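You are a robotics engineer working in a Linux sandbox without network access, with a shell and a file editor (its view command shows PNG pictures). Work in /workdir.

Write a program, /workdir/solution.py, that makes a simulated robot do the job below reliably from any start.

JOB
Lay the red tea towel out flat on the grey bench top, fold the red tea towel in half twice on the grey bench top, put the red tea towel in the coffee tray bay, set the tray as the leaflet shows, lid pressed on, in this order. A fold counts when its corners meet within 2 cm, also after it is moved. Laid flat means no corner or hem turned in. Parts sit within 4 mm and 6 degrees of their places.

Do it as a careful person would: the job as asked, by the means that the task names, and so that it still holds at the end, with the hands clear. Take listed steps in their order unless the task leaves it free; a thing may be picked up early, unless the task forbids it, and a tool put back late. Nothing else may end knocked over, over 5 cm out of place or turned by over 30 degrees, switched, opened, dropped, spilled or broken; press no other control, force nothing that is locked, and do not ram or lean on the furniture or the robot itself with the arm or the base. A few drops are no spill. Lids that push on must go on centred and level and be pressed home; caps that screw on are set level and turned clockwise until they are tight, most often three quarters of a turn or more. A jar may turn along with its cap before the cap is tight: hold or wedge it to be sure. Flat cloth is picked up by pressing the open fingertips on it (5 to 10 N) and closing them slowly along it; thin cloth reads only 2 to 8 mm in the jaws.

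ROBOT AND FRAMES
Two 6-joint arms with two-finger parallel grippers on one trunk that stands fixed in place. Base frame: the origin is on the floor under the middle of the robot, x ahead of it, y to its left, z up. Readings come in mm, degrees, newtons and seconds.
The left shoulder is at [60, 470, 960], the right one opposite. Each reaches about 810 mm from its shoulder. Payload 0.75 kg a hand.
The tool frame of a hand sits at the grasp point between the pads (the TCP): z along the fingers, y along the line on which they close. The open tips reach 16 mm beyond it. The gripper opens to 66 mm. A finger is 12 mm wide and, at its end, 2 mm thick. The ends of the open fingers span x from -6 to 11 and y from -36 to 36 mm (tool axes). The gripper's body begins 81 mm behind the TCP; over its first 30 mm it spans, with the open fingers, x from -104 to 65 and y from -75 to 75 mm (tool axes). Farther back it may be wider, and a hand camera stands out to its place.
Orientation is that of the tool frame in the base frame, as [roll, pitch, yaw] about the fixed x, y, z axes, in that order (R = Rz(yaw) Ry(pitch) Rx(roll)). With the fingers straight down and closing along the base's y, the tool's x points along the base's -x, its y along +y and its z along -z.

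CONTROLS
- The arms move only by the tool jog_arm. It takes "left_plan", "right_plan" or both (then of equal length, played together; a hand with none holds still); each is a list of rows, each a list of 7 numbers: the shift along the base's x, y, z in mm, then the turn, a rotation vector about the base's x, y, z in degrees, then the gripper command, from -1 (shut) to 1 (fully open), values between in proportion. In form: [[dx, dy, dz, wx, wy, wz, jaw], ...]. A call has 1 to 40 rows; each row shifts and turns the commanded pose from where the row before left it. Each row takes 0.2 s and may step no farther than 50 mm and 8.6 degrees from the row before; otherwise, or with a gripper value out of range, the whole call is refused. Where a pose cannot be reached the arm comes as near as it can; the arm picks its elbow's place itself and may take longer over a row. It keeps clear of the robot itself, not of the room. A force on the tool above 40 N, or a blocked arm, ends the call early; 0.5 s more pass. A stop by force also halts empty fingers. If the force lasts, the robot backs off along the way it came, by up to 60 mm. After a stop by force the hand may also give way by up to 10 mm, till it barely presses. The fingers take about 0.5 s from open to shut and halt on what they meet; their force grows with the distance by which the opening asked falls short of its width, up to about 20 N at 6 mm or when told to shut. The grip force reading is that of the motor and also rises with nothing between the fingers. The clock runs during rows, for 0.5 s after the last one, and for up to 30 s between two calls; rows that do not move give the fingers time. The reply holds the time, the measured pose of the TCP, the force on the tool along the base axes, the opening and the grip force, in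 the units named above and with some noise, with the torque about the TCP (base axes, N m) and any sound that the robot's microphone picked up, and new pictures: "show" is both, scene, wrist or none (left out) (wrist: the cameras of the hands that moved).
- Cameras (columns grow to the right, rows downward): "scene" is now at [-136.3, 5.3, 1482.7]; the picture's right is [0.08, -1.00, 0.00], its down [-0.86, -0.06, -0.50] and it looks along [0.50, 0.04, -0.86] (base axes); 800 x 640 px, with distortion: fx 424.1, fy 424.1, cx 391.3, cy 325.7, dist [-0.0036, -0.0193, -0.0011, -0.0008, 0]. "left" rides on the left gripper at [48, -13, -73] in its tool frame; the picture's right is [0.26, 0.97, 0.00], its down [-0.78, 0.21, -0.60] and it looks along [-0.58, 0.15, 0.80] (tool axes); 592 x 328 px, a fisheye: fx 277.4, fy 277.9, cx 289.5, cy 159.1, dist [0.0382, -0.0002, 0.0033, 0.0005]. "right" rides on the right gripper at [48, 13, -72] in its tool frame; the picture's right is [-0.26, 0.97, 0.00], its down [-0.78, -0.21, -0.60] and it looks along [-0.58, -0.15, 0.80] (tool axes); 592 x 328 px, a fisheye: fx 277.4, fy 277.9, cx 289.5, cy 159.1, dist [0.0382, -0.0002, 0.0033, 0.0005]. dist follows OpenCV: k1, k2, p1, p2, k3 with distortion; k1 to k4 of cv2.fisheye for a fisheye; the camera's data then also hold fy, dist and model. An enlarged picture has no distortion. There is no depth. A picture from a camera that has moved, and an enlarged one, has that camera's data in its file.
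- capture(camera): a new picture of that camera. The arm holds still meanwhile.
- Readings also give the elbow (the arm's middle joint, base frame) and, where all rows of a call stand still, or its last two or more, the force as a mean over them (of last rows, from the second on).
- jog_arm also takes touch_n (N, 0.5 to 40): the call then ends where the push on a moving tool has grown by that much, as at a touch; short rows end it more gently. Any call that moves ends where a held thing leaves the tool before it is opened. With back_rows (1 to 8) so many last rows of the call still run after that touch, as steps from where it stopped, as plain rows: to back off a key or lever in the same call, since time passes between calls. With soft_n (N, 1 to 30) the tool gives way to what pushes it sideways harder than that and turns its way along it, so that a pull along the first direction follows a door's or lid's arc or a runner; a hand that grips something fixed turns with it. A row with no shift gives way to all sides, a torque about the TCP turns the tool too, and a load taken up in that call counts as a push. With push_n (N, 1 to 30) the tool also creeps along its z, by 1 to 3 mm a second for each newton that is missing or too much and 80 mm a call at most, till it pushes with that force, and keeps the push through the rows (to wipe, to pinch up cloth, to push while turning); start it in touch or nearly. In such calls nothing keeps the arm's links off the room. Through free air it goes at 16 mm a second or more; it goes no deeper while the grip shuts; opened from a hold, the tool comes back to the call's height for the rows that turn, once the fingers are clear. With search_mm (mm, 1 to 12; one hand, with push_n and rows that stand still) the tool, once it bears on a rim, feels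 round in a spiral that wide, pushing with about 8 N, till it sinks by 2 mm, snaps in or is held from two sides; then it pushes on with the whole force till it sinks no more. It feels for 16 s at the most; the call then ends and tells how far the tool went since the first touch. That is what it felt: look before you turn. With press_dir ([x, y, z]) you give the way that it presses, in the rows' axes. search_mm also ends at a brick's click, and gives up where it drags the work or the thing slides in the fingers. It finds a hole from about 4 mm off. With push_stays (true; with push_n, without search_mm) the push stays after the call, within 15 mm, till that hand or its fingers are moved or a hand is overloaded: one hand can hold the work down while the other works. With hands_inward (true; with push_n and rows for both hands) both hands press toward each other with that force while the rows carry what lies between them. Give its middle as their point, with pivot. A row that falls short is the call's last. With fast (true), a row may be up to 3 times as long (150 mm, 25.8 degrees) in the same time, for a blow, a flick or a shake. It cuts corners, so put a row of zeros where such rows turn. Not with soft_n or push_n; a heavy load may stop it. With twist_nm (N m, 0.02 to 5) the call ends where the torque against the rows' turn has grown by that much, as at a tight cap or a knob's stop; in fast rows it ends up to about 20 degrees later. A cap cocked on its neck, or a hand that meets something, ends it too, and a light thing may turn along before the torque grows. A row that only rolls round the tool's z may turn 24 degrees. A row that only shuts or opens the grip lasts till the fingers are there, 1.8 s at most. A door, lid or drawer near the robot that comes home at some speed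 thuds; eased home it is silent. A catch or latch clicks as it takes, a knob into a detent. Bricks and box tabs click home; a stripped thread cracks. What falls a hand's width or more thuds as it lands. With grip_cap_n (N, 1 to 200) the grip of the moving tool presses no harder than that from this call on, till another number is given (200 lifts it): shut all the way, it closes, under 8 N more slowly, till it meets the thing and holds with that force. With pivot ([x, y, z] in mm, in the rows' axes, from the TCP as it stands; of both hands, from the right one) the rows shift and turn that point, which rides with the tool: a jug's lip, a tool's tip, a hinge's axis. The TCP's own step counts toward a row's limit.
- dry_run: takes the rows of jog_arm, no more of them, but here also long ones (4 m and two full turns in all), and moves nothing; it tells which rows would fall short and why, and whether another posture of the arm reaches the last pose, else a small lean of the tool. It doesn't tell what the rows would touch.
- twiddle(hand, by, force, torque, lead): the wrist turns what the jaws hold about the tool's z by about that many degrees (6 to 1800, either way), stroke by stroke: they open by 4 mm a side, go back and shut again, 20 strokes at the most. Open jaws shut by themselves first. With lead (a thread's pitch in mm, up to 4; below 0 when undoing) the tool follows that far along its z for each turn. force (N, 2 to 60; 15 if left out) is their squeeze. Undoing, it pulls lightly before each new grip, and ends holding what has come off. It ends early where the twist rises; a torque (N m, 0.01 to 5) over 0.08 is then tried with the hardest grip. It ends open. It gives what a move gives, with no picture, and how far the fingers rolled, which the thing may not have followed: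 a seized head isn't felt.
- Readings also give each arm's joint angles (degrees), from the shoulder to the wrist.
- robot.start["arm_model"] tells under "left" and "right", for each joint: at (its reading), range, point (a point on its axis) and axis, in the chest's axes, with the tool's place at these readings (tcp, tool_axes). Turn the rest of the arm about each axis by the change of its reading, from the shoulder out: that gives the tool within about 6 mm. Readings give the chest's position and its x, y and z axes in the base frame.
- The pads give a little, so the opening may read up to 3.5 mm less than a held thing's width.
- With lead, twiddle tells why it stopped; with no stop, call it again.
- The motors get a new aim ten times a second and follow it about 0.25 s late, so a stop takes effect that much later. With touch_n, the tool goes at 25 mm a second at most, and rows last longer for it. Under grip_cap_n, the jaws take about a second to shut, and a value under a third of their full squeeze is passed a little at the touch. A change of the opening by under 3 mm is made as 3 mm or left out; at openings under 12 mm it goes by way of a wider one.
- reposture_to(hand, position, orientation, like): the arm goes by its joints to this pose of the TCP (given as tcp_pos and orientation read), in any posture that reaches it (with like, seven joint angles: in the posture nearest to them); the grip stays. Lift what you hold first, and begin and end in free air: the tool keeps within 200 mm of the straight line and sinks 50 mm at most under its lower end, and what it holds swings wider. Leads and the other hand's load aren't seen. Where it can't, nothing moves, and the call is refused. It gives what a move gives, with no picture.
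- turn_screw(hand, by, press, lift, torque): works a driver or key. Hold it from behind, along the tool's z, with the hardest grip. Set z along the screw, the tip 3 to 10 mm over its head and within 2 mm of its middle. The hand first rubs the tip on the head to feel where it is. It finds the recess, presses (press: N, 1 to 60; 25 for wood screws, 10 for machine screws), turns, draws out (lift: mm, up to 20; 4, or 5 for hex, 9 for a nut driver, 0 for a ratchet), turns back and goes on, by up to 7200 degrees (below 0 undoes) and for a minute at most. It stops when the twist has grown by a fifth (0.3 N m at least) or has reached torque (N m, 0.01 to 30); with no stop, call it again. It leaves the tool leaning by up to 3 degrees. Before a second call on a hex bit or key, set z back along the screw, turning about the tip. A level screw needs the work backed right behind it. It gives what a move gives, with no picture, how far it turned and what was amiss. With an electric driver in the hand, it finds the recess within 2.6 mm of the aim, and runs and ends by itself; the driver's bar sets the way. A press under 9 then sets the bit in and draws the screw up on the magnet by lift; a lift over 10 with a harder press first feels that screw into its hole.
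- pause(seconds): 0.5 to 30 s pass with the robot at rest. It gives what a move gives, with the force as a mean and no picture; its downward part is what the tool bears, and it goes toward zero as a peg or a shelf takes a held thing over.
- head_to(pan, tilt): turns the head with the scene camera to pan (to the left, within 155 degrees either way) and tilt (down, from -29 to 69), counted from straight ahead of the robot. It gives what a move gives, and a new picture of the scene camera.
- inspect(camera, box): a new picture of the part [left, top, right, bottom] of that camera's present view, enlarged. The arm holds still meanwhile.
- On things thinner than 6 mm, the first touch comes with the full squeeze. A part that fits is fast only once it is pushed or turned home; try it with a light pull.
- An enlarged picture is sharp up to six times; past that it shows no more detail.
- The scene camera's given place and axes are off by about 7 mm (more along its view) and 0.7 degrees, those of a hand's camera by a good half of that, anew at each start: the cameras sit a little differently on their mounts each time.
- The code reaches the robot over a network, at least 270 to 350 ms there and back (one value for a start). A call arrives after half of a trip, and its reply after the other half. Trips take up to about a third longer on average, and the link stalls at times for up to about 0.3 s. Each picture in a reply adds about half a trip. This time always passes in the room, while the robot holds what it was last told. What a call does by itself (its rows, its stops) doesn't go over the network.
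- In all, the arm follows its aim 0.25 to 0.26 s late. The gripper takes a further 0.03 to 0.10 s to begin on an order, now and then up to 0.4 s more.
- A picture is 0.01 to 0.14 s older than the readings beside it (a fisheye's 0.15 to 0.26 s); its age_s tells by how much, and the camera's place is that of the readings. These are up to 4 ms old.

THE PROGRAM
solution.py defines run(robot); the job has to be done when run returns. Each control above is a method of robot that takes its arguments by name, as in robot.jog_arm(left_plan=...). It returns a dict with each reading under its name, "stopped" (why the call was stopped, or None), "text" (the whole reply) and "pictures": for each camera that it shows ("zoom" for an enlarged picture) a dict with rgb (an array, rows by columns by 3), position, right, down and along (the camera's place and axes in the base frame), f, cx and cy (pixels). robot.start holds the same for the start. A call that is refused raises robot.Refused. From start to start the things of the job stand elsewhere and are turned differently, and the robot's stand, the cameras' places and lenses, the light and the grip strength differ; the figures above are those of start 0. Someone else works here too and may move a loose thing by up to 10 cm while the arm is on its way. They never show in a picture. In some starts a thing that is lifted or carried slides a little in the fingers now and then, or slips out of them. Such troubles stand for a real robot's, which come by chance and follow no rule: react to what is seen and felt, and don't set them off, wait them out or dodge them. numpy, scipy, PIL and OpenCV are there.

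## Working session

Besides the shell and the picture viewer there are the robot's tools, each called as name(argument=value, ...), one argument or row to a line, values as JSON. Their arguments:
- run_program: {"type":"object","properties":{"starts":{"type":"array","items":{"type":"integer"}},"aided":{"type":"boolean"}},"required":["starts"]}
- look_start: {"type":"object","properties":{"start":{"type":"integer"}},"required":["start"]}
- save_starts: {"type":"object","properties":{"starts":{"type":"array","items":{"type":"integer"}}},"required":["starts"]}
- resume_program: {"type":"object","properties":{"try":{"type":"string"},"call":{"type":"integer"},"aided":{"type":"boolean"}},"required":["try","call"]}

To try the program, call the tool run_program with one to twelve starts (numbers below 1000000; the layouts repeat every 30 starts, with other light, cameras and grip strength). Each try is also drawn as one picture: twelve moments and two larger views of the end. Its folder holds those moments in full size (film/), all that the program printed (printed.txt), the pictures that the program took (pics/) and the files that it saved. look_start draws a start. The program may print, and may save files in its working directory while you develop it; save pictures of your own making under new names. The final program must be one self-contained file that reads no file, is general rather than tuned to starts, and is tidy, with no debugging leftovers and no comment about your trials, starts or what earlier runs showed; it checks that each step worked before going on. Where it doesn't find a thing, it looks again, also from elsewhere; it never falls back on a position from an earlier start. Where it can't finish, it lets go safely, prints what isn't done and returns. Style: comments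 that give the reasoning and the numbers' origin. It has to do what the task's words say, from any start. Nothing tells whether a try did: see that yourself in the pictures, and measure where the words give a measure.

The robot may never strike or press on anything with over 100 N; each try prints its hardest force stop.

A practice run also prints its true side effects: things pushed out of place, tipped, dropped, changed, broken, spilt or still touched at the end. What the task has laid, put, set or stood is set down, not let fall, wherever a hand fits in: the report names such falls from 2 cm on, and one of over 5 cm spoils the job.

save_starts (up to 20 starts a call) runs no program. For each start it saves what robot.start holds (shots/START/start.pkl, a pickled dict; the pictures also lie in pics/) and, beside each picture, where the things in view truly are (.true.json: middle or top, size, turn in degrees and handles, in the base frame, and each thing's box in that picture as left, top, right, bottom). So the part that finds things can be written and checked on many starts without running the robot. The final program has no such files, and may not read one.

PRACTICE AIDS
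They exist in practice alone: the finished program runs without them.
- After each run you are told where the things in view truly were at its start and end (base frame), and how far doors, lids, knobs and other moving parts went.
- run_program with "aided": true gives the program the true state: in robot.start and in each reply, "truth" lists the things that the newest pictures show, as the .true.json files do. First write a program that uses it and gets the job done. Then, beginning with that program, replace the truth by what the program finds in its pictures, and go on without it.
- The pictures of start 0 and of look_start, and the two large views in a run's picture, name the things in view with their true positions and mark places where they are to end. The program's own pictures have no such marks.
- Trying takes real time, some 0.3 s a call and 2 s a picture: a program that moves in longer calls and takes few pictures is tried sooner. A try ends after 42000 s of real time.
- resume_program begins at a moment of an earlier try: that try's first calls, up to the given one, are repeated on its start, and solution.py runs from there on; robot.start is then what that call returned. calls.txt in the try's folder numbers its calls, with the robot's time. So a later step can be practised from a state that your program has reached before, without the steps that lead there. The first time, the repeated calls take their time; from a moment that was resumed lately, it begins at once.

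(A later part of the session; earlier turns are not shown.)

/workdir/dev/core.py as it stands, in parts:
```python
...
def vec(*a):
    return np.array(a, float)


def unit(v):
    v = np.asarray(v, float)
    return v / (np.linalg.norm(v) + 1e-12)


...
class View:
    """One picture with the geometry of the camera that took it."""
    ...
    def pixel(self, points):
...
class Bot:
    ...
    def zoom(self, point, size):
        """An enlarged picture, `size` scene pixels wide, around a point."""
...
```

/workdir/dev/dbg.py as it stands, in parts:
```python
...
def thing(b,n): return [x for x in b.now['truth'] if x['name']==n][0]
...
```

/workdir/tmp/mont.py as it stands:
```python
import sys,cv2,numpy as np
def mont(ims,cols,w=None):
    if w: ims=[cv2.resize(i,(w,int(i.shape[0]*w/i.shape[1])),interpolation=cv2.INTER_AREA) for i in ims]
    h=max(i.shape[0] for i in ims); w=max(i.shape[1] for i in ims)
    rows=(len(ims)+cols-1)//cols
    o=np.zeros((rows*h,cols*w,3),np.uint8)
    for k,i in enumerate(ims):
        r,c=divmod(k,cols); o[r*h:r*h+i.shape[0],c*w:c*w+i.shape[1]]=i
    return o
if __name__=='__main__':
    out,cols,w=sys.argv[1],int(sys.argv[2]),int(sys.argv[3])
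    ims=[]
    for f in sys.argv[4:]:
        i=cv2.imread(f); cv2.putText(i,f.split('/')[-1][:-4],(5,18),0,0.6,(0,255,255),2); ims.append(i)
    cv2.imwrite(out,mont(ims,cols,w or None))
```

run_program(
  starts=[0,8,15,20,22],
  aided=true,
)

```text
start 0: the program ran to its end; ended at 84 s after 33 calls; force stops 0; side effects: none; picture: runs/067_start0/film.png
truly, at the start (base frame, mm): red tea towel middle [454.0, 464.0, 760.0], its own corners [[468.0, 531.0, 741.0], [540.0, 422.0, 748.0], [477.0, 410.0, 784.0], [369.0, 550.0, 741.0]], 27% lying open; grey bench top top [625.0, 160.0, 740.0], turned -90.0 degrees; coffee tray bay top [445.0, 133.0, 745.0], turned -90.0 degrees; espresso cup middle [314.0, -205.0, 777.0], turned -88.0 degrees; espresso cup middle [398.0, -202.0, 777.0], turned -88.0 degrees; espresso cup middle [584.0, -310.0, 777.0], turned 0.0 degrees; espresso cup middle [396.0, -332.0, 775.0], turned -52.0 degrees; sugar pot middle [482.0, -199.0, 779.0], turned -88.0 degrees; milk flask middle [617.0, -209.0, 782.0], turned -23.0 degrees; sugar pot lid middle [485.0, -283.0, 762.0], turned -88.0 degrees; coffee tray middle [445.0, 50.0, 755.0], turned -90.0 degrees
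truly, at the end (base frame, mm): red tea towel middle [454.0, 464.0, 760.0], its own corners [[468.0, 531.0, 741.0], [540.0, 422.0, 748.0], [477.0, 410.0, 784.0], [369.0, 550.0, 741.0]], 27% lying open; grey bench top top [625.0, 160.0, 740.0], turned -90.0 degrees; coffee tray bay top [445.0, 133.0, 745.0], turned -90.0 degrees; espresso cup middle [314.0, -205.0, 777.0], turned -88.0 degrees; espresso cup middle [398.0, -202.0, 777.0], turned -88.0 degrees; espresso cup middle [584.0, -310.0, 777.0], turned 0.0 degrees; espresso cup middle [396.0, -332.0, 775.0], turned -52.0 degrees; sugar pot middle [482.0, -199.0, 779.0], turned -88.0 degrees; milk flask middle [617.0, -209.0, 782.0], turned -23.0 degrees; sugar pot lid middle [485.0, -283.0, 762.0], turned -88.0 degrees; coffee tray middle [445.0, 50.0, 755.0], turned -90.0 degrees; crockery board middle [436.0, -243.0, 744.0], turned -88.0 degrees; leaflet middle [755.0, -30.0, 873.0], turned -90.0 degrees

start 8: the program ran to its end; ended at 87 s after 33 calls; force stops 0; side effects: none; picture: runs/067_start8/film.png
truly, at the start (base frame, mm): red tea towel middle [406.0, 372.0, 760.0], its own corners [[417.0, 431.0, 741.0], [490.0, 313.0, 759.0], [400.0, 327.0, 794.0], [354.0, 485.0, 741.0]], 26% lying open; grey bench top top [625.0, 60.0, 740.0], turned -90.0 degrees; coffee tray bay top [445.0, 33.0, 745.0], turned -90.0 degrees; espresso cup middle [315.0, -298.0, 777.0], turned -90.0 degrees; espresso cup middle [402.0, -279.0, 777.0], turned -177.0 degrees; espresso cup middle [311.0, -395.0, 777.0], turned -123.0 degrees; espresso cup middle [399.0, -382.0, 777.0], turned -90.0 degrees; sugar pot middle [483.0, -298.0, 779.0], turned -90.0 degrees; milk flask middle [616.0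, -301.0, 782.0], turned -84.0 degrees; sugar pot lid middle [546.0, -425.0, 760.0], turned -144.0 degrees; coffee tray middle [445.0, -50.0, 755.0], turned -90.0 degrees; crockery board middle [435.0, -340.0, 744.0], turned -90.0 degrees
truly, at the end (base frame, mm): red tea towel middle [406.0, 372.0, 760.0], its own corners [[417.0, 431.0, 741.0], [490.0, 313.0, 759.0], [400.0, 327.0, 794.0], [354.0, 485.0, 741.0]], 26% lying open; grey bench top top [625.0, 60.0, 740.0], turned -90.0 degrees; coffee tray bay top [445.0, 33.0, 745.0], turned -90.0 degrees; espresso cup middle [315.0, -298.0, 777.0], turned -90.0 degrees; espresso cup middle [402.0, -279.0, 777.0], turned -177.0 degrees; espresso cup middle [311.0, -395.0, 777.0], turned -123.0 degrees; espresso cup middle [399.0, -382.0, 777.0], turned -90.0 degrees; sugar pot middle [483.0, -298.0, 779.0], turned -90.0 degrees; milk flask middle [616.0, -301.0, 782.0], turned -84.0 degrees; sugar pot lid middle [546.0, -425.0, 760.0], turned -144.0 degrees; coffee tray middle [445.0, -50.0, 755.0], turned -90.0 degrees; crockery board middle [435.0, -340.0, 744.0], turned -90.0 degrees; leaflet middle [755.0, -130.0, 873.0], turned -90.0 degrees

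start 15: the program ran to its end; ended at 84 s after 32 calls; force stops 0; side effects: none; picture: runs/067_start15/film.png
truly, at the start (base frame, mm): red tea towel middle [351.0, 300.0, 763.0], its own corners [[370.0, 366.0, 744.0], [452.0, 273.0, 756.0], [357.0, 255.0, 799.0], [272.0, 388.0, 741.0]], 28% lying open; grey bench top top [625.0, 10.0, 740.0], turned -90.0 degrees; coffee tray bay top [445.0, -17.0, 745.0], turned -90.0 degrees; espresso cup middle [321.0, -344.0, 777.0], turned -92.0 degrees; espresso cup middle [414.0, -377.0, 777.0], turned -96.0 degrees; espresso cup middle [595.0, -468.0, 777.0], turned 25.0 degrees; espresso cup middle [367.0, -477.0, 774.0], turned 23.0 degrees; sugar pot middle [516.0, -355.0, 779.0], turned 158.0 degrees; milk flask middle [603.0, -350.0, 786.0], turned 72.0 degrees; sugar pot lid middle [457.0, -475.0, 760.0], turned -9.0 degrees; coffee tray middle [445.0, -100.0, 755.0], turned -90.0 degrees; crockery board middle [440.0, -391.0, 744.0], turned -92.0 degrees; leaflet middle [762.0, -189.0, 873.0], turned -89.0 degrees
truly, at the end (base frame, mm): red tea towel middle [351.0, 300.0, 763.0], its own corners [[370.0, 366.0, 744.0], [452.0, 273.0, 756.0], [357.0, 255.0, 799.0], [272.0, 388.0, 741.0]], 28% lying open; grey bench top top [625.0, 10.0, 740.0], turned -90.0 degrees; coffee tray bay top [445.0, -17.0, 745.0], turned -90.0 degrees; espresso cup middle [321.0, -344.0, 777.0], turned -92.0 degrees; espresso cup middle [414.0, -377.0, 777.0], turned -96.0 degrees; espresso cup middle [595.0, -468.0, 777.0], turned 25.0 degrees; espresso cup middle [367.0, -477.0, 774.0], turned 23.0 degrees; sugar pot middle [516.0, -355.0, 779.0], turned 158.0 degrees; milk flask middle [603.0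, -350.0, 786.0], turned 72.0 degrees; sugar pot lid middle [457.0, -475.0, 760.0], turned -9.0 degrees; coffee tray middle [445.0, -100.0, 755.0], turned -90.0 degrees; crockery board middle [440.0, -391.0, 744.0], turned -92.0 degrees; leaflet middle [762.0, -189.0, 873.0], turned -89.0 degrees

start 20: the program ran to its end; ended at 87 s after 33 calls; force stops 0; side effects: none; picture: runs/067_start20/film.png
truly, at the start (base frame, mm): red tea towel middle [497.0, 391.0, 761.0], its own corners [[488.0, 453.0, 741.0], [603.0, 355.0, 771.0], [508.0, 350.0, 763.0], [431.0, 467.0, 741.0]], 28% lying open; grey bench top top [675.0, 60.0, 740.0], turned -90.0 degrees; coffee tray bay top [495.0, 33.0, 745.0], turned -90.0 degrees; espresso cup middle [375.0, -308.0, 777.0], turned -87.0 degrees; espresso cup middle [459.0, -304.0, 777.0], turned -87.0 degrees; espresso cup middle [379.0, -392.0, 777.0], turned -87.0 degrees; espresso cup middle [626.0, -428.0, 774.0], turned 18.0 degrees; sugar pot middle [543.0, -300.0, 779.0], turned -87.0 degrees; milk flask middle [624.0, -296.0, 786.0], turned -87.0 degrees; sugar pot lid middle [538.0, -426.0, 760.0], turned 88.0 degrees; coffee tray middle [495.0, -50.0, 755.0], turned -90.0 degrees; crockery board middle [497.0, -344.0, 744.0], turned -87.0 degrees
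truly, at the end (base frame, mm): red tea towel middle [497.0, 391.0, 761.0], its own corners [[488.0, 453.0, 741.0], [603.0, 355.0, 771.0], [508.0, 350.0, 763.0], [431.0, 467.0, 741.0]], 28% lying open; grey bench top top [675.0, 60.0, 740.0], turned -90.0 degrees; coffee tray bay top [495.0, 33.0, 745.0], turned -90.0 degrees; espresso cup middle [375.0, -308.0, 777.0], turned -87.0 degrees; espresso cup middle [459.0, -304.0, 777.0], turned -87.0 degrees; espresso cup middle [379.0, -392.0, 777.0], turned -87.0 degrees; espresso cup middle [626.0, -428.0, 774.0], turned 18.0 degrees; sugar pot middle [543.0, -300.0, 779.0], turned -87.0 degrees; milk flask middle [624.0, -296.0, 786.0], turned -87.0 degrees; sugar pot lid middle [538.0, -426.0, 760.0], turned 88.0 degrees; coffee tray middle [495.0, -50.0, 755.0], turned -90.0 degrees; crockery board middle [497.0, -344.0, 744.0], turned -87.0 degrees; leaflet middle [805.0, -130.0, 873.0], turned -90.0 degrees

start 22: the program ran to its end; ended at 84 s after 33 calls; force stops 0; side effects: none; picture: runs/067_start22/film.png
truly, at the start (base frame, mm): red tea towel middle [472.0, 441.0, 764.0], its own corners [[480.0, 488.0, 741.0], [540.0, 373.0, 750.0], [431.0, 395.0, 817.0], [456.0, 562.0, 741.0]], 26% lying open; grey bench top top [625.0, 110.0, 740.0], turned -90.0 degrees; coffee tray bay top [445.0, 83.0, 745.0], turned -90.0 degrees; espresso cup middle [332.0, -251.0, 777.0], turned -86.0 degrees; espresso cup middle [416.0, -246.0, 777.0], turned -86.0 degrees; espresso cup middle [345.0, -379.0, 775.0], turned -104.0 degrees; espresso cup middle [421.0, -330.0, 777.0], turned -86.0 degrees; sugar pot middle [500.0, -240.0, 779.0], turned -86.0 degrees; milk flask middle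 [607.0, -265.0, 786.0], turned 61.0 degrees; sugar pot lid middle [590.0, -363.0, 760.0], turned 55.0 degrees; crockery board middle [454.0, -285.0, 744.0], turned -86.0 degrees; coffee tray middle [445.0, 0.0, 755.0], turned -90.0 degrees
truly, at the end (base frame, mm): red tea towel middle [472.0, 441.0, 764.0], its own corners [[480.0, 488.0, 741.0], [540.0, 373.0, 750.0], [431.0, 395.0, 817.0], [456.0, 562.0, 741.0]], 26% lying open; grey bench top top [625.0, 110.0, 740.0], turned -90.0 degrees; coffee tray bay top [445.0, 83.0, 745.0], turned -90.0 degrees; espresso cup middle [332.0, -251.0, 777.0], turned -86.0 degrees; espresso cup middle [416.0, -246.0, 777.0], turned -86.0 degrees; espresso cup middle [345.0, -379.0, 775.0], turned -104.0 degrees; espresso cup middle [421.0, -330.0, 777.0], turned -86.0 degrees; sugar pot middle [500.0, -240.0, 779.0], turned -86.0 degrees; milk flask middle [607.0, -265.0, 786.0], turned 61.0 degrees; sugar pot lid middle [590.0, -363.0, 760.0], turned 55.0 degrees; coffee tray middle [445.0, 0.0, 755.0], turned -90.0 degrees; crockery board middle [454.0, -285.0, 744.0], turned -86.0 degrees; leaflet middle [755.0, -80.0, 873.0], turned -90.0 degrees
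```

```bash
cd /workdir; ls runs/067_start8/pics/*.png | xargs -n1 basename | tr '\n' ' '; f=($(ls runs/067_start8/pics/*zoom.png)); g=($(ls runs/067_start15/pics/*zoom.png)); h=($(ls runs/067_start20/pics/*zoom.png));  python3 tmp/mont.py tmp/m.png 4 470 ${f[0]} ${g[0]} ${h[0]} ${g[2]} ${f[4]} ${f[5]} ${f[6]} ${f[7]}
```

```text
000_left.png 000_right.png 000_scene.png 003_scene.png 004_zoom.png 005_zoom.png 006_zoom.png 007_zoom.png 008_zoom.png 009_zoom.png 010_zoom.png 011_zoom.png 015_right.png 018_right.png 021_right.png 024_right.png 027_right.png 030_right.png 033_right.png 036_right.png 039_right.png 040_zoom.png 043_right.png 044_zoom.png 
```

View /workdir/tmp/m.png

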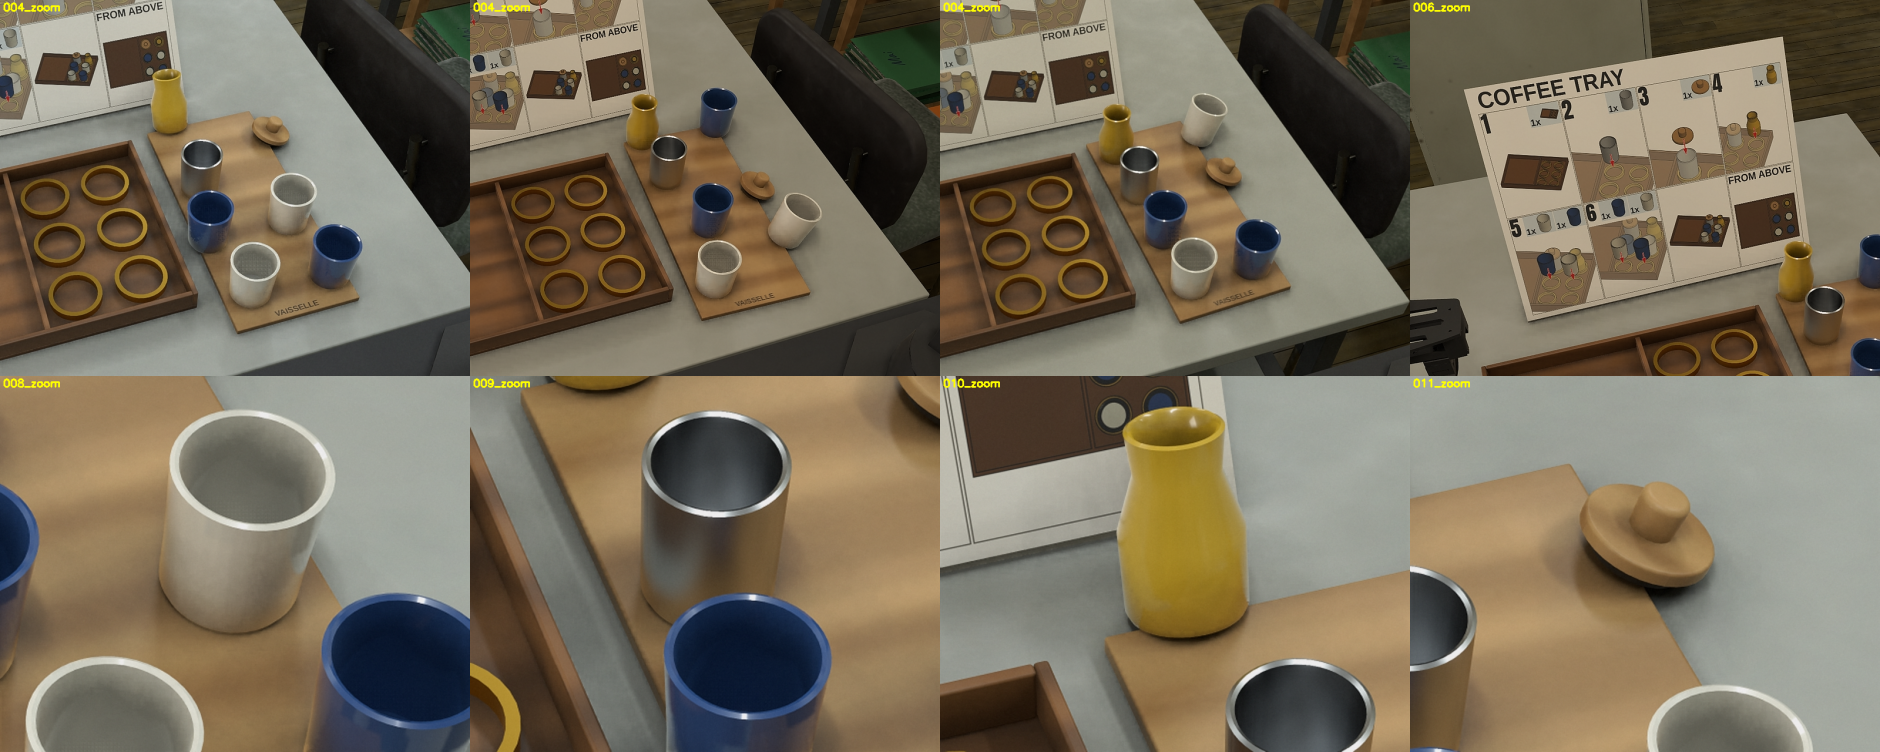

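```bash
cd /workdir; d=runs/067_start8/pics; python3 tmp/mont.py tmp/m.png 4 470 $d/0{15,21,27,33,18,24,30,36,39,43}_right.png $d/040_zoom.png $d/044_zoom.png
```

```text
(no output)
```

View /workdir/tmp/m.png

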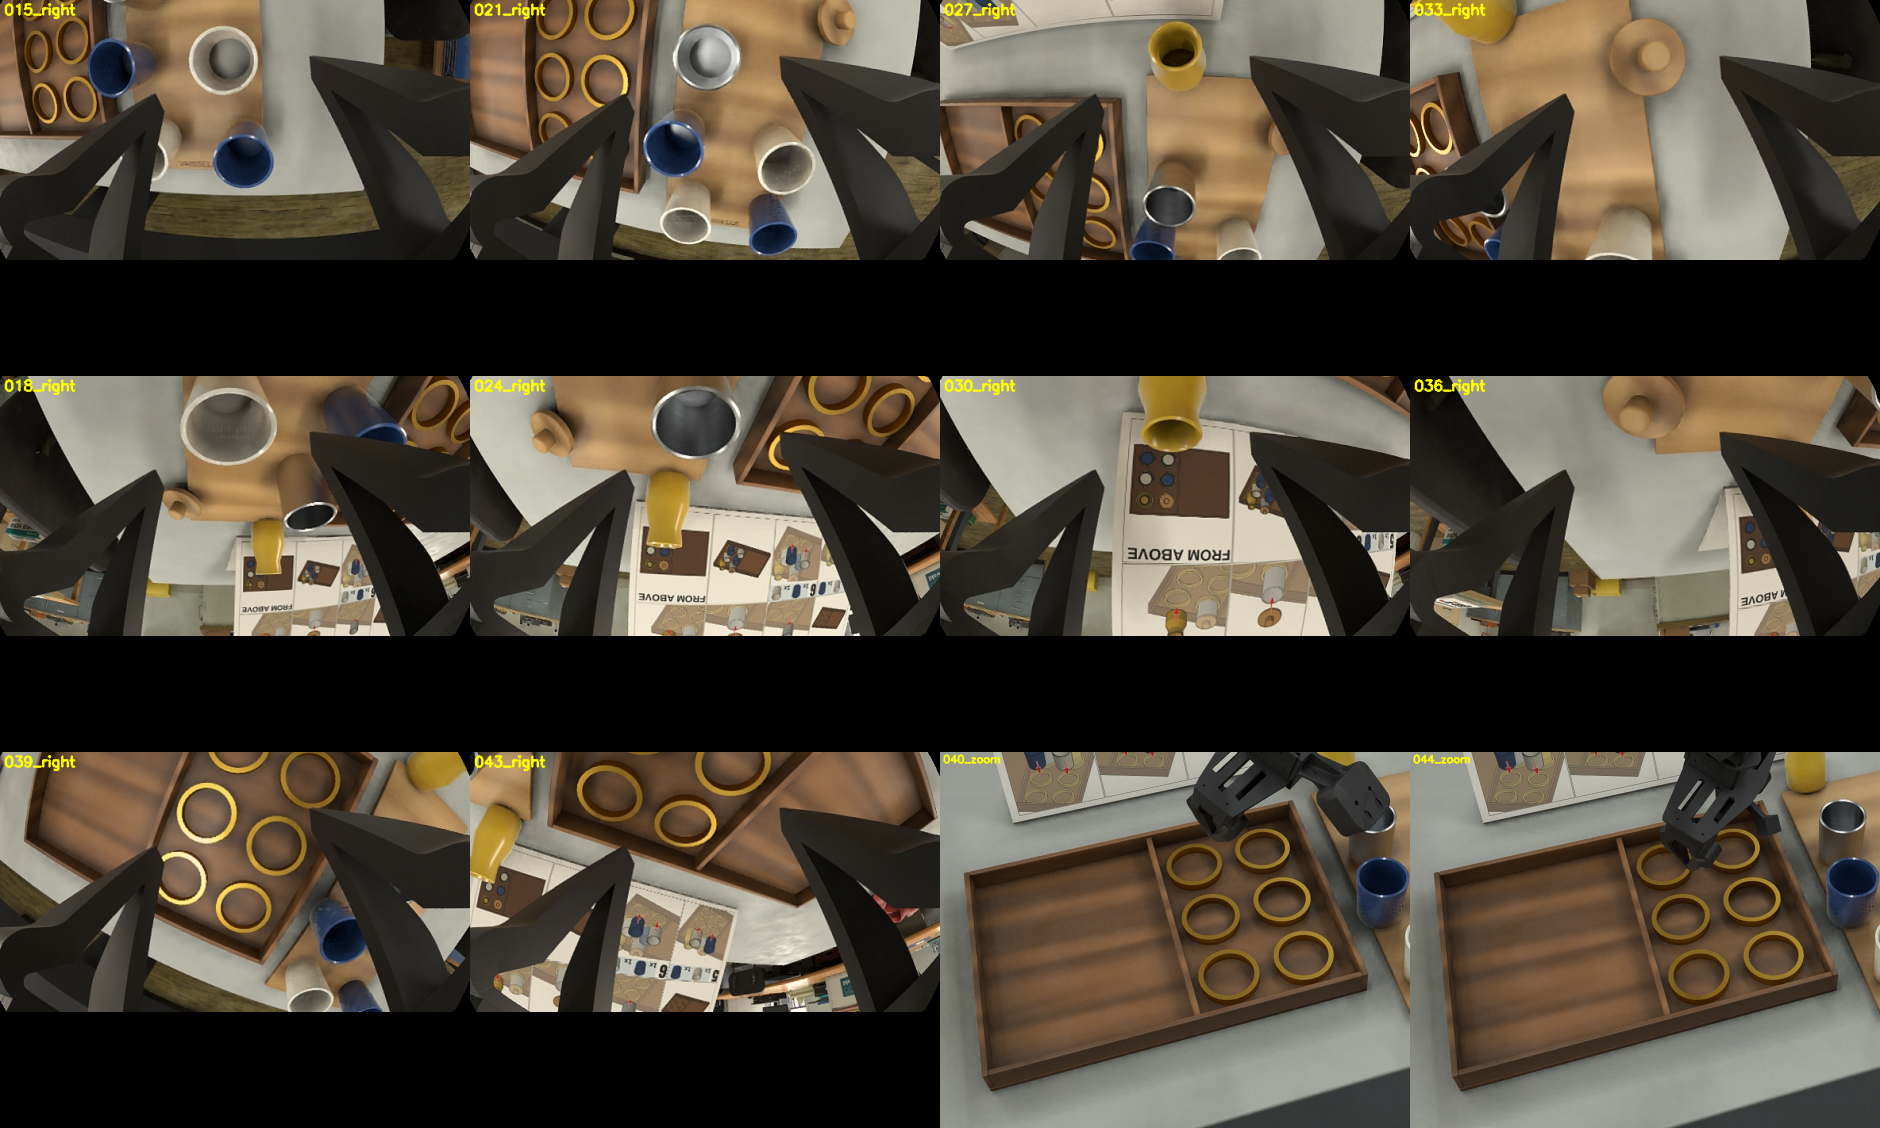

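```bash
cd /workdir; cat tmp/off.py; cat > dev/fit.py <<'E'
# ---------------------------------------------------------------------------
# Fitting outlines of known shapes to pictures
# ---------------------------------------------------------------------------

RANDOM = np.random.default_rng(0)


class Edges:
    """The thin colour edges of a picture, sorted into eight directions."""

    def __init__(self, view):
        self.view = view
        image = cv2.GaussianBlur(np.log(view.rgb.astype(np.float32) + 25), (0, 0), 1.1)
        gx, gy = (cv2.Sobel(image, cv2.CV_32F, dx, 1 - dx) / 8 for dx in (1, 0))
        even, odd = (gx * gx - gy * gy).sum(2), 2 * (gx * gy).sum(2)
        strength, normal = (even * even + odd * odd) ** 0.25, np.arctan2(odd, even) / 2
        v, u = np.indices(strength.shape, np.float32)
        beside = [cv2.remap(strength, u + s * np.cos(normal), v + s * np.sin(normal), cv2.INTER_LINEAR) for s in (1, -1)]
        grain = 2 * np.percentile(strength, 40) + 0.002
        weight = (strength >= np.maximum(*beside)) * np.clip((strength - grain) / (strength + 0.015), 0, 1)
        self.layers = [weight * np.clip(1.7 - abs((normal * 8 / np.pi - k) % 8 - 4), 0, 1) for k in range(8)]
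        self.blurred = {}

    def support(self, chains, blur):
        """How well each point of some curves (..., points, 3) lies on an edge that runs its way, 0 to 1."""
        if blur not in self.blurred:
            self.blurred[blur] = np.vstack([np.minimum(cv2.GaussianBlur(layer.astype(np.float32), (0, 0), blur) * 2.5 * blur, 1)
                                            for layer in self.layers])
        rows, columns = self.view.rgb.shape[:2]
        uv = self.view.pixel(chains).astype(np.float32)
        way = np.gradient(uv, axis=-2)
        layer = np.round(np.arctan2(way[..., 1], way[..., 0]) * 8 / np.pi) % 8
        inside = (uv > 2).all(-1) & (uv < (columns - 3, rows - 3)).all(-1)
        u, v = (a.reshape(len(a), -1) for a in (uv[..., 0], uv[..., 1] + rows * layer))
        return np.where(inside, cv2.remap(self.blurred[blur], u, v, cv2.INTER_LINEAR).reshape(inside.shape), 0.15)


def refine(score, guess, spread, blurs=(4, 4, 4, 2, 2, 2, 2, 1, 1, 1, 1, 1), count=300):
    """The parameters that score best near a guess, found by drawing ever closer round the best draws."""
    guess, spread = np.asarray(guess, float), np.asarray(spread, float)
    mean, scatter = np.zeros(len(guess)), np.eye(len(guess))
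    for i, blur in enumerate(blurs):
        draws = RANDOM.multivariate_normal(mean, scatter, count * (1 if i else 5))
        merit = score(guess + draws * spread, blur) - 0.004 * (draws * draws).sum(1)
        best = draws[np.argsort(-merit)[:count // 12]]
        mean, scatter = best.mean(0), 1.3 * np.cov(best.T) + 0.1 * scatter
    found = guess + mean * spread
    return found, float(score(found[None], 1)[0])


def axis_of(tilt):
    """The direction that leans from the upright by the given degrees toward x and y."""
    angle = np.radians(np.linalg.norm(tilt, axis=-1, keepdims=True)) + 1e-9
    return np.concatenate([np.radians(tilt) * np.sin(angle) / angle, np.cos(angle)], -1)


def tilt_of(axis):
    return unit(axis[:2]) * np.degrees(np.arccos(np.clip(axis[2], -1, 1)))


class Shape:
    """A turned thing. Radii and depths are in mm, depths below the middle of its top.

    `circles` are seen whole from above, `skirts` on the near side only, and `sides` are stretches of its profile."""

    def __init__(self, height, circles, skirts, sides):
        self.height, self.circles, self.skirts, self.sides = height, circles, skirts, sides
        self.radius = max(r for r, _ in circles + [end for side in sides for end in side])

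    def outline(self, poses, eye):
        """Its curves as seen from `eye`, for poses (top x, y, z, tilt toward x, y)."""
        top, axis = poses[:, :3], axis_of(poses[:, 3:])
        above = ((eye - top) * axis).sum(1, keepdims=True)
        facing = eye - top - above * axis
        aside = np.linalg.norm(facing, axis=1, keepdims=True) + 1e-6
        facing = facing / aside
        t = np.linspace(0.05, 0.95, 10)
        curves = [(r, depth, np.pi * (t + half)) for r, depth in self.circles for half in (0, 1)]
        for r, depth in self.skirts:
            curves.append((r, depth, (2 * t - 1) * np.arccos(np.minimum(r / aside, 0.99))))
        for (r0, d0), (r1, d1) in self.sides:
            r, depth = r0 + t * (r1 - r0), d0 + t * (d1 - d0)
            grazing = np.arccos(np.clip((r - (r1 - r0) / (d1 - d0) * (above + depth)) / aside, -1, 1))
            curves += [(r, depth, grazing), (r, depth, -grazing)]
        local = np.stack([np.stack(np.broadcast_arrays(r * np.cos(a), r * np.sin(a), 0 * aside - depth), -1)
                          for r, depth, a in curves], 1)
        return top[:, None, None] + local @ np.stack([facing, np.cross(axis, facing), axis], 1)[:, None]

    def score(self, edges):
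        return lambda poses, blur: edges.support(self.outline(poses, edges.view.position), blur).mean((1, 2))


CUP = Shape(58, [(27, 0.5), (23.8, 0.3)], [(24, 56.5)], [((27, 1), (24.3, 55))])
POT = Shape(62, [(25.5, 0.5), (22.5, 0.3)], [(24, 60.5)], [((25.5, 1), (24.3, 59))])
FLASK = Shape(75, [(17.5, 0.5), (15, 0.3)], [(23.5, 73.5)], [((16, 12), (24.5, 38)), ((24.5, 38), (24, 72))])
LID = Shape(29, [(9, 0.5), (26, 16)], [(26.5, 20), (9.5, 15)], [((9.5, 1), (9.5, 15))])
E
cat > tmp/v.py <<'E'
import json,glob,pickle,time,sys
src=''.join(open('/workdir/dev/'+f).read()+'\n' for f in ('core.py','fit.py'))
exec(src); np.set_printoptions(precision=1,suppress=True,linewidth=170)
def load(f):
    j=json.load(open(f[:-4]+'.json')); j['rgb']=cv2.imread(f)[...,::-1]; return View(j)
def draw(v,chains,im=None,col=(0,255,0),k=1):
    im=cv2.resize(v.rgb[...,::-1].copy(),None,fx=k,fy=k,interpolation=cv2.INTER_CUBIC) if im is None else im
    for p in v.pixel(chains).reshape(-1,2): cv2.circle(im,tuple(int(x) for x in ((p+.5)*k-.5)*16),16,col,-1,cv2.LINE_AA,4)
    return im
def grid(ims,cols,w,out='/workdir/tmp/m.png'):
    ims=[cv2.resize(i,(w,int(w*i.shape[0]/i.shape[1])),interpolation=cv2.INTER_AREA) for i in ims]; rows=[]
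    for i in range(0,len(ims),cols):
        r=ims[i:i+cols]; h=max(x.shape[0] for x in r); r=[np.pad(x,((0,h-x.shape[0]),(0,0),(0,0))) for x in r]; r+=[np.zeros((h,w,3),np.uint8)]*(cols-len(r)); rows.append(np.hstack(r))
    cv2.imwrite(out,np.vstack(rows))
SH={'espresso cup':CUP,'sugar pot':POT,'milk flask':FLASK,'sugar pot lid':LID}
E
cat runs/067_start8/pics/008_zoom.json | head -c 600; cat > tmp/t1.py <<'E'
exec(open('/workdir/tmp/v.py').read())
ims=[]
for s in (8,22):
    d=f'/workdir/runs/067_start{s}'; T=[x for x in pickle.load(open(d+'/truth.pkl','rb')) if x['name'] in SH]; Z=sorted(glob.glob(d+'/pics/*zoom.png'))
    for x,f in list(zip(T[2:],Z[3:]))[1:]:
        v=load(f); sh=SH[x['name']]; t=time.time(); E=Edges(v)
        g=vec(*x['centre'],0,0)+vec(0,0,sh.height/2,0,0); best=max((refine(sh.score(E),g,[7,7,2,8,8],blurs=(8,8,8,4,4,4,2,2,2,1,1,1,1)) for _ in range(3)),key=lambda r:r[1])
        print(s,x['name'],x['tilt'],best[0]-g,'%.2f %.1fs'%(best[1],time.time()-t)); im=draw(v,sh.outline(best[0][None],v.position)); ims.append(im[60:-60,140:-140])
grid(ims,4,470)
E
python3 tmp/t1.py
```

```text
import pickle,sys
exec(open('/workdir/dev/core.py').read())
np.set_printoptions(precision=1,suppress=True,linewidth=170)
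class Fake:
    def __init__(s,n=0): s.start=pickle.load(open(f'/workdir/shots/{n}/start.pkl','rb'))
b=Bot(Fake())
{"position": [-128.8, -25.4, 1495.9], "right": [-0.3085, -0.9512, 0.0], "down": [-0.7283, 0.2362, -0.6433], "along": [0.6119, -0.1985, -0.7656], "f": 4748.5, "cx": -487.9, "cy": 361.8, "age_s": 0.039}8 espresso cup 0 [11.4 -5.7  8.5 -0.6  0.5] 0.51 0.3s
8 sugar pot 0 [14.1 -6.4  6.8 -0.4  0.4] 0.60 0.3s
8 milk flask 16 [17.4 -5.   3.5  4.   3.5] 0.32 0.3s
8 sugar pot lid 19 [ 16.6 -13.4   2.7  -2.1 -10.7] 0.36 0.3s
22 espresso cup 0 [-3.1 -3.5  5.9 -0.1  0.7] 0.58 0.3s
22 sugar pot 0 [-1.8 -4.3  3.8  0.   0.6] 0.62 0.3s
22 milk flask 0 [-0.3 -3.8  1.7  1.4  0.4] 0.41 0.3s
22 sugar pot lid 17 [ -0.8 -10.4   1.3   0.3 -15.9] 0.43 0.3s
```

View /workdir/tmp/m.png

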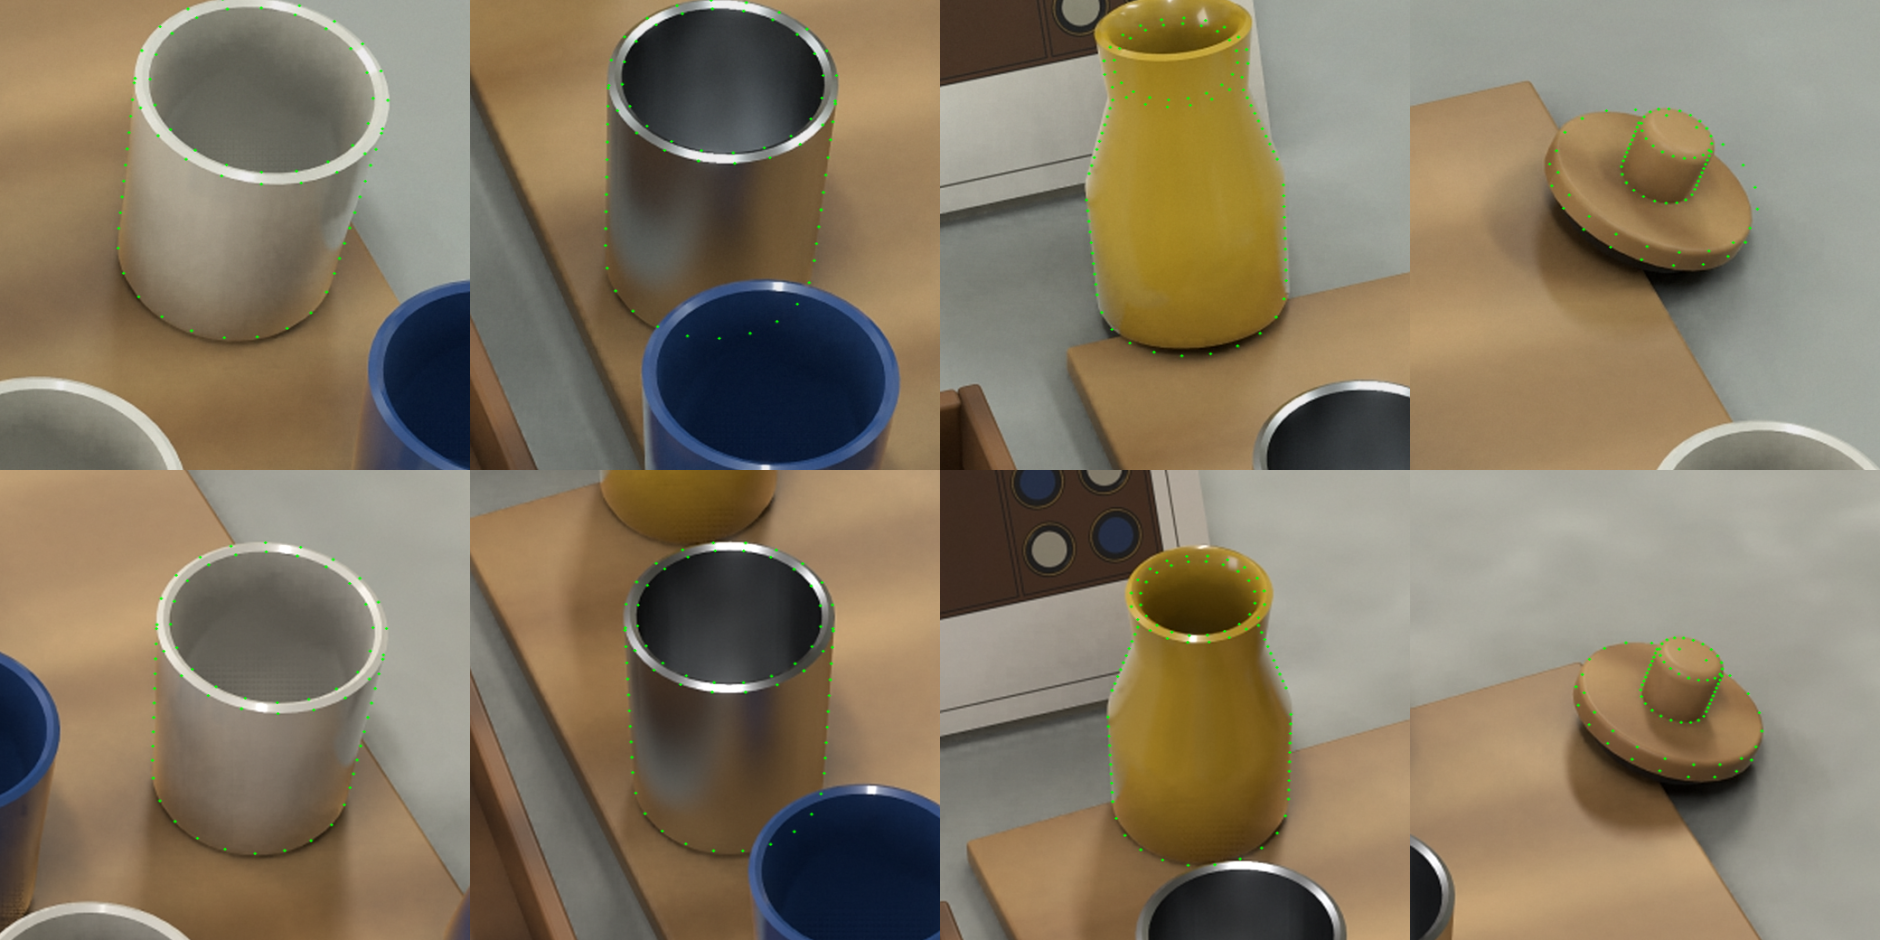

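```bash
cd /workdir; cat > tmp/t2.py <<'E'
exec(open('/workdir/tmp/v.py').read())
mk={'espresso cup':(lambda p:Shape(58,[(26.9,p[0]),(p[1],p[2])],[(p[3],p[4])],[((26.9,1),(p[5],55))]),[0.5,23.8,0.3,24,56.5,24.3]),
'sugar pot':(lambda p:Shape(62,[(25.3,p[0]),(p[1],p[2])],[(p[3],p[4])],[((25.3,1),(p[5],59))]),[0.5,22.5,0.3,24,60.5,24.3]),
'milk flask':(lambda p:Shape(75,[(p[0],0.5),(p[1],0.3)],[(p[2],p[3])],[((p[0],1),(p[4],p[7])),((p[4],p[7]),(24.3,p[5])),((24.3,p[5]),(p[6],72))]),[18.5,16,23.5,73.5,16.3,38,24,14]),
'sugar pot lid':(lambda p:Shape(29,[(p[0],0.3),(p[1],p[2])],[(26.3,p[3]),(p[4],p[5]),(p[6],p[7])],[((p[4],2),(p[4],p[5]))]),[8.5,26,16,21,9.5,15,22,28])}
D={k:[] for k in mk}
for s in (0,8,15,20,22):
    d=f'/workdir/runs/067_start{s}'; T=[x for x in pickle.load(open(d+'/truth.pkl','rb')) if x['name'] in SH]; Z=sorted(glob.glob(d+'/pics/*zoom.png')); off=None
    for x,f in list(zip(T[2:],Z[3:])):
        v=load(f); sh=mk[x['name']][0](mk[x['name']][1]); E=Edges(v); g=vec(*x['centre'],0,0)+vec(0,0,sh.height/2,0,0)
        best=max((refine(sh.score(E),g+vec(*(RANDOM.normal(size=2)*8),0,0,0),[8,8,3,12,12],blurs=(8,8,8,4,4,4,2,2,2,1,1,1,1)) for _ in range(7)),key=lambda r:r[1])
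        D[x['name']].append([E,best[0]])
ims=[]
for k,(f,p) in mk.items():
    p=np.array(p,float)
    for it in range(4):
        for d in D[k]: d[1],_=refine(f(p).score(d[0]),d[1],[2,2,3,1.5,1.5],blurs=(2,2,2,1,1,1,1),count=150)
        for i in range(len(p)):
            c=np.linspace(-1,1,11)*(1.5 if it<2 else .6); sc=[np.mean([f(p+np.eye(len(p))[i]*a).score(E)(q[None],2 if it<2 else 1)[0] for E,q in D[k]]) for a in c]; p[i]+=c[np.argmax(sc)]
    print(k,p,'%.2f'%max(sc),[q[3:].round().tolist() for E,q in D[k]])
    for E,q in D[k][1:3]: ims.append(draw(E.view,f(p).outline(q[None],E.view.position))[30:-90,140:-140])
grid(ims[2:],3,520)
E
python3 tmp/t2.py
```

```text
espresso cup [ 0.5 23.9  0.4 23.8 57.6 23.5] 0.65 [[-0.0, 0.0], [1.0, -19.0], [-0.0, 0.0], [-0.0, 0.0], [-0.0, 0.0], [-1.0, -16.0], [0.0, -0.0], [1.0, -16.0], [1.0, -18.0], [0.0, 0.0]]
sugar pot [ 0.4 22.5  0.4 23.9 60.9 24.3] 0.60 [[-0.0, -0.0], [-1.0, 1.0], [-1.0, -0.0], [-0.0, 0.0], [-0.0, 1.0]]
milk flask [18.9 16.  23.1 73.5 16.6 39.3 23.8 16.3] 0.47 [[18.0, 0.0], [22.0, -2.0], [0.0, -0.0], [1.0, -1.0], [1.0, 0.0]]
sugar pot lid [ 9.1 26.  16.  21.2  9.1 15.  23.3 27.8] 0.49 [[0.0, 0.0], [-1.0, -18.0], [-1.0, -20.0], [0.0, -20.0], [1.0, -16.0]]
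```

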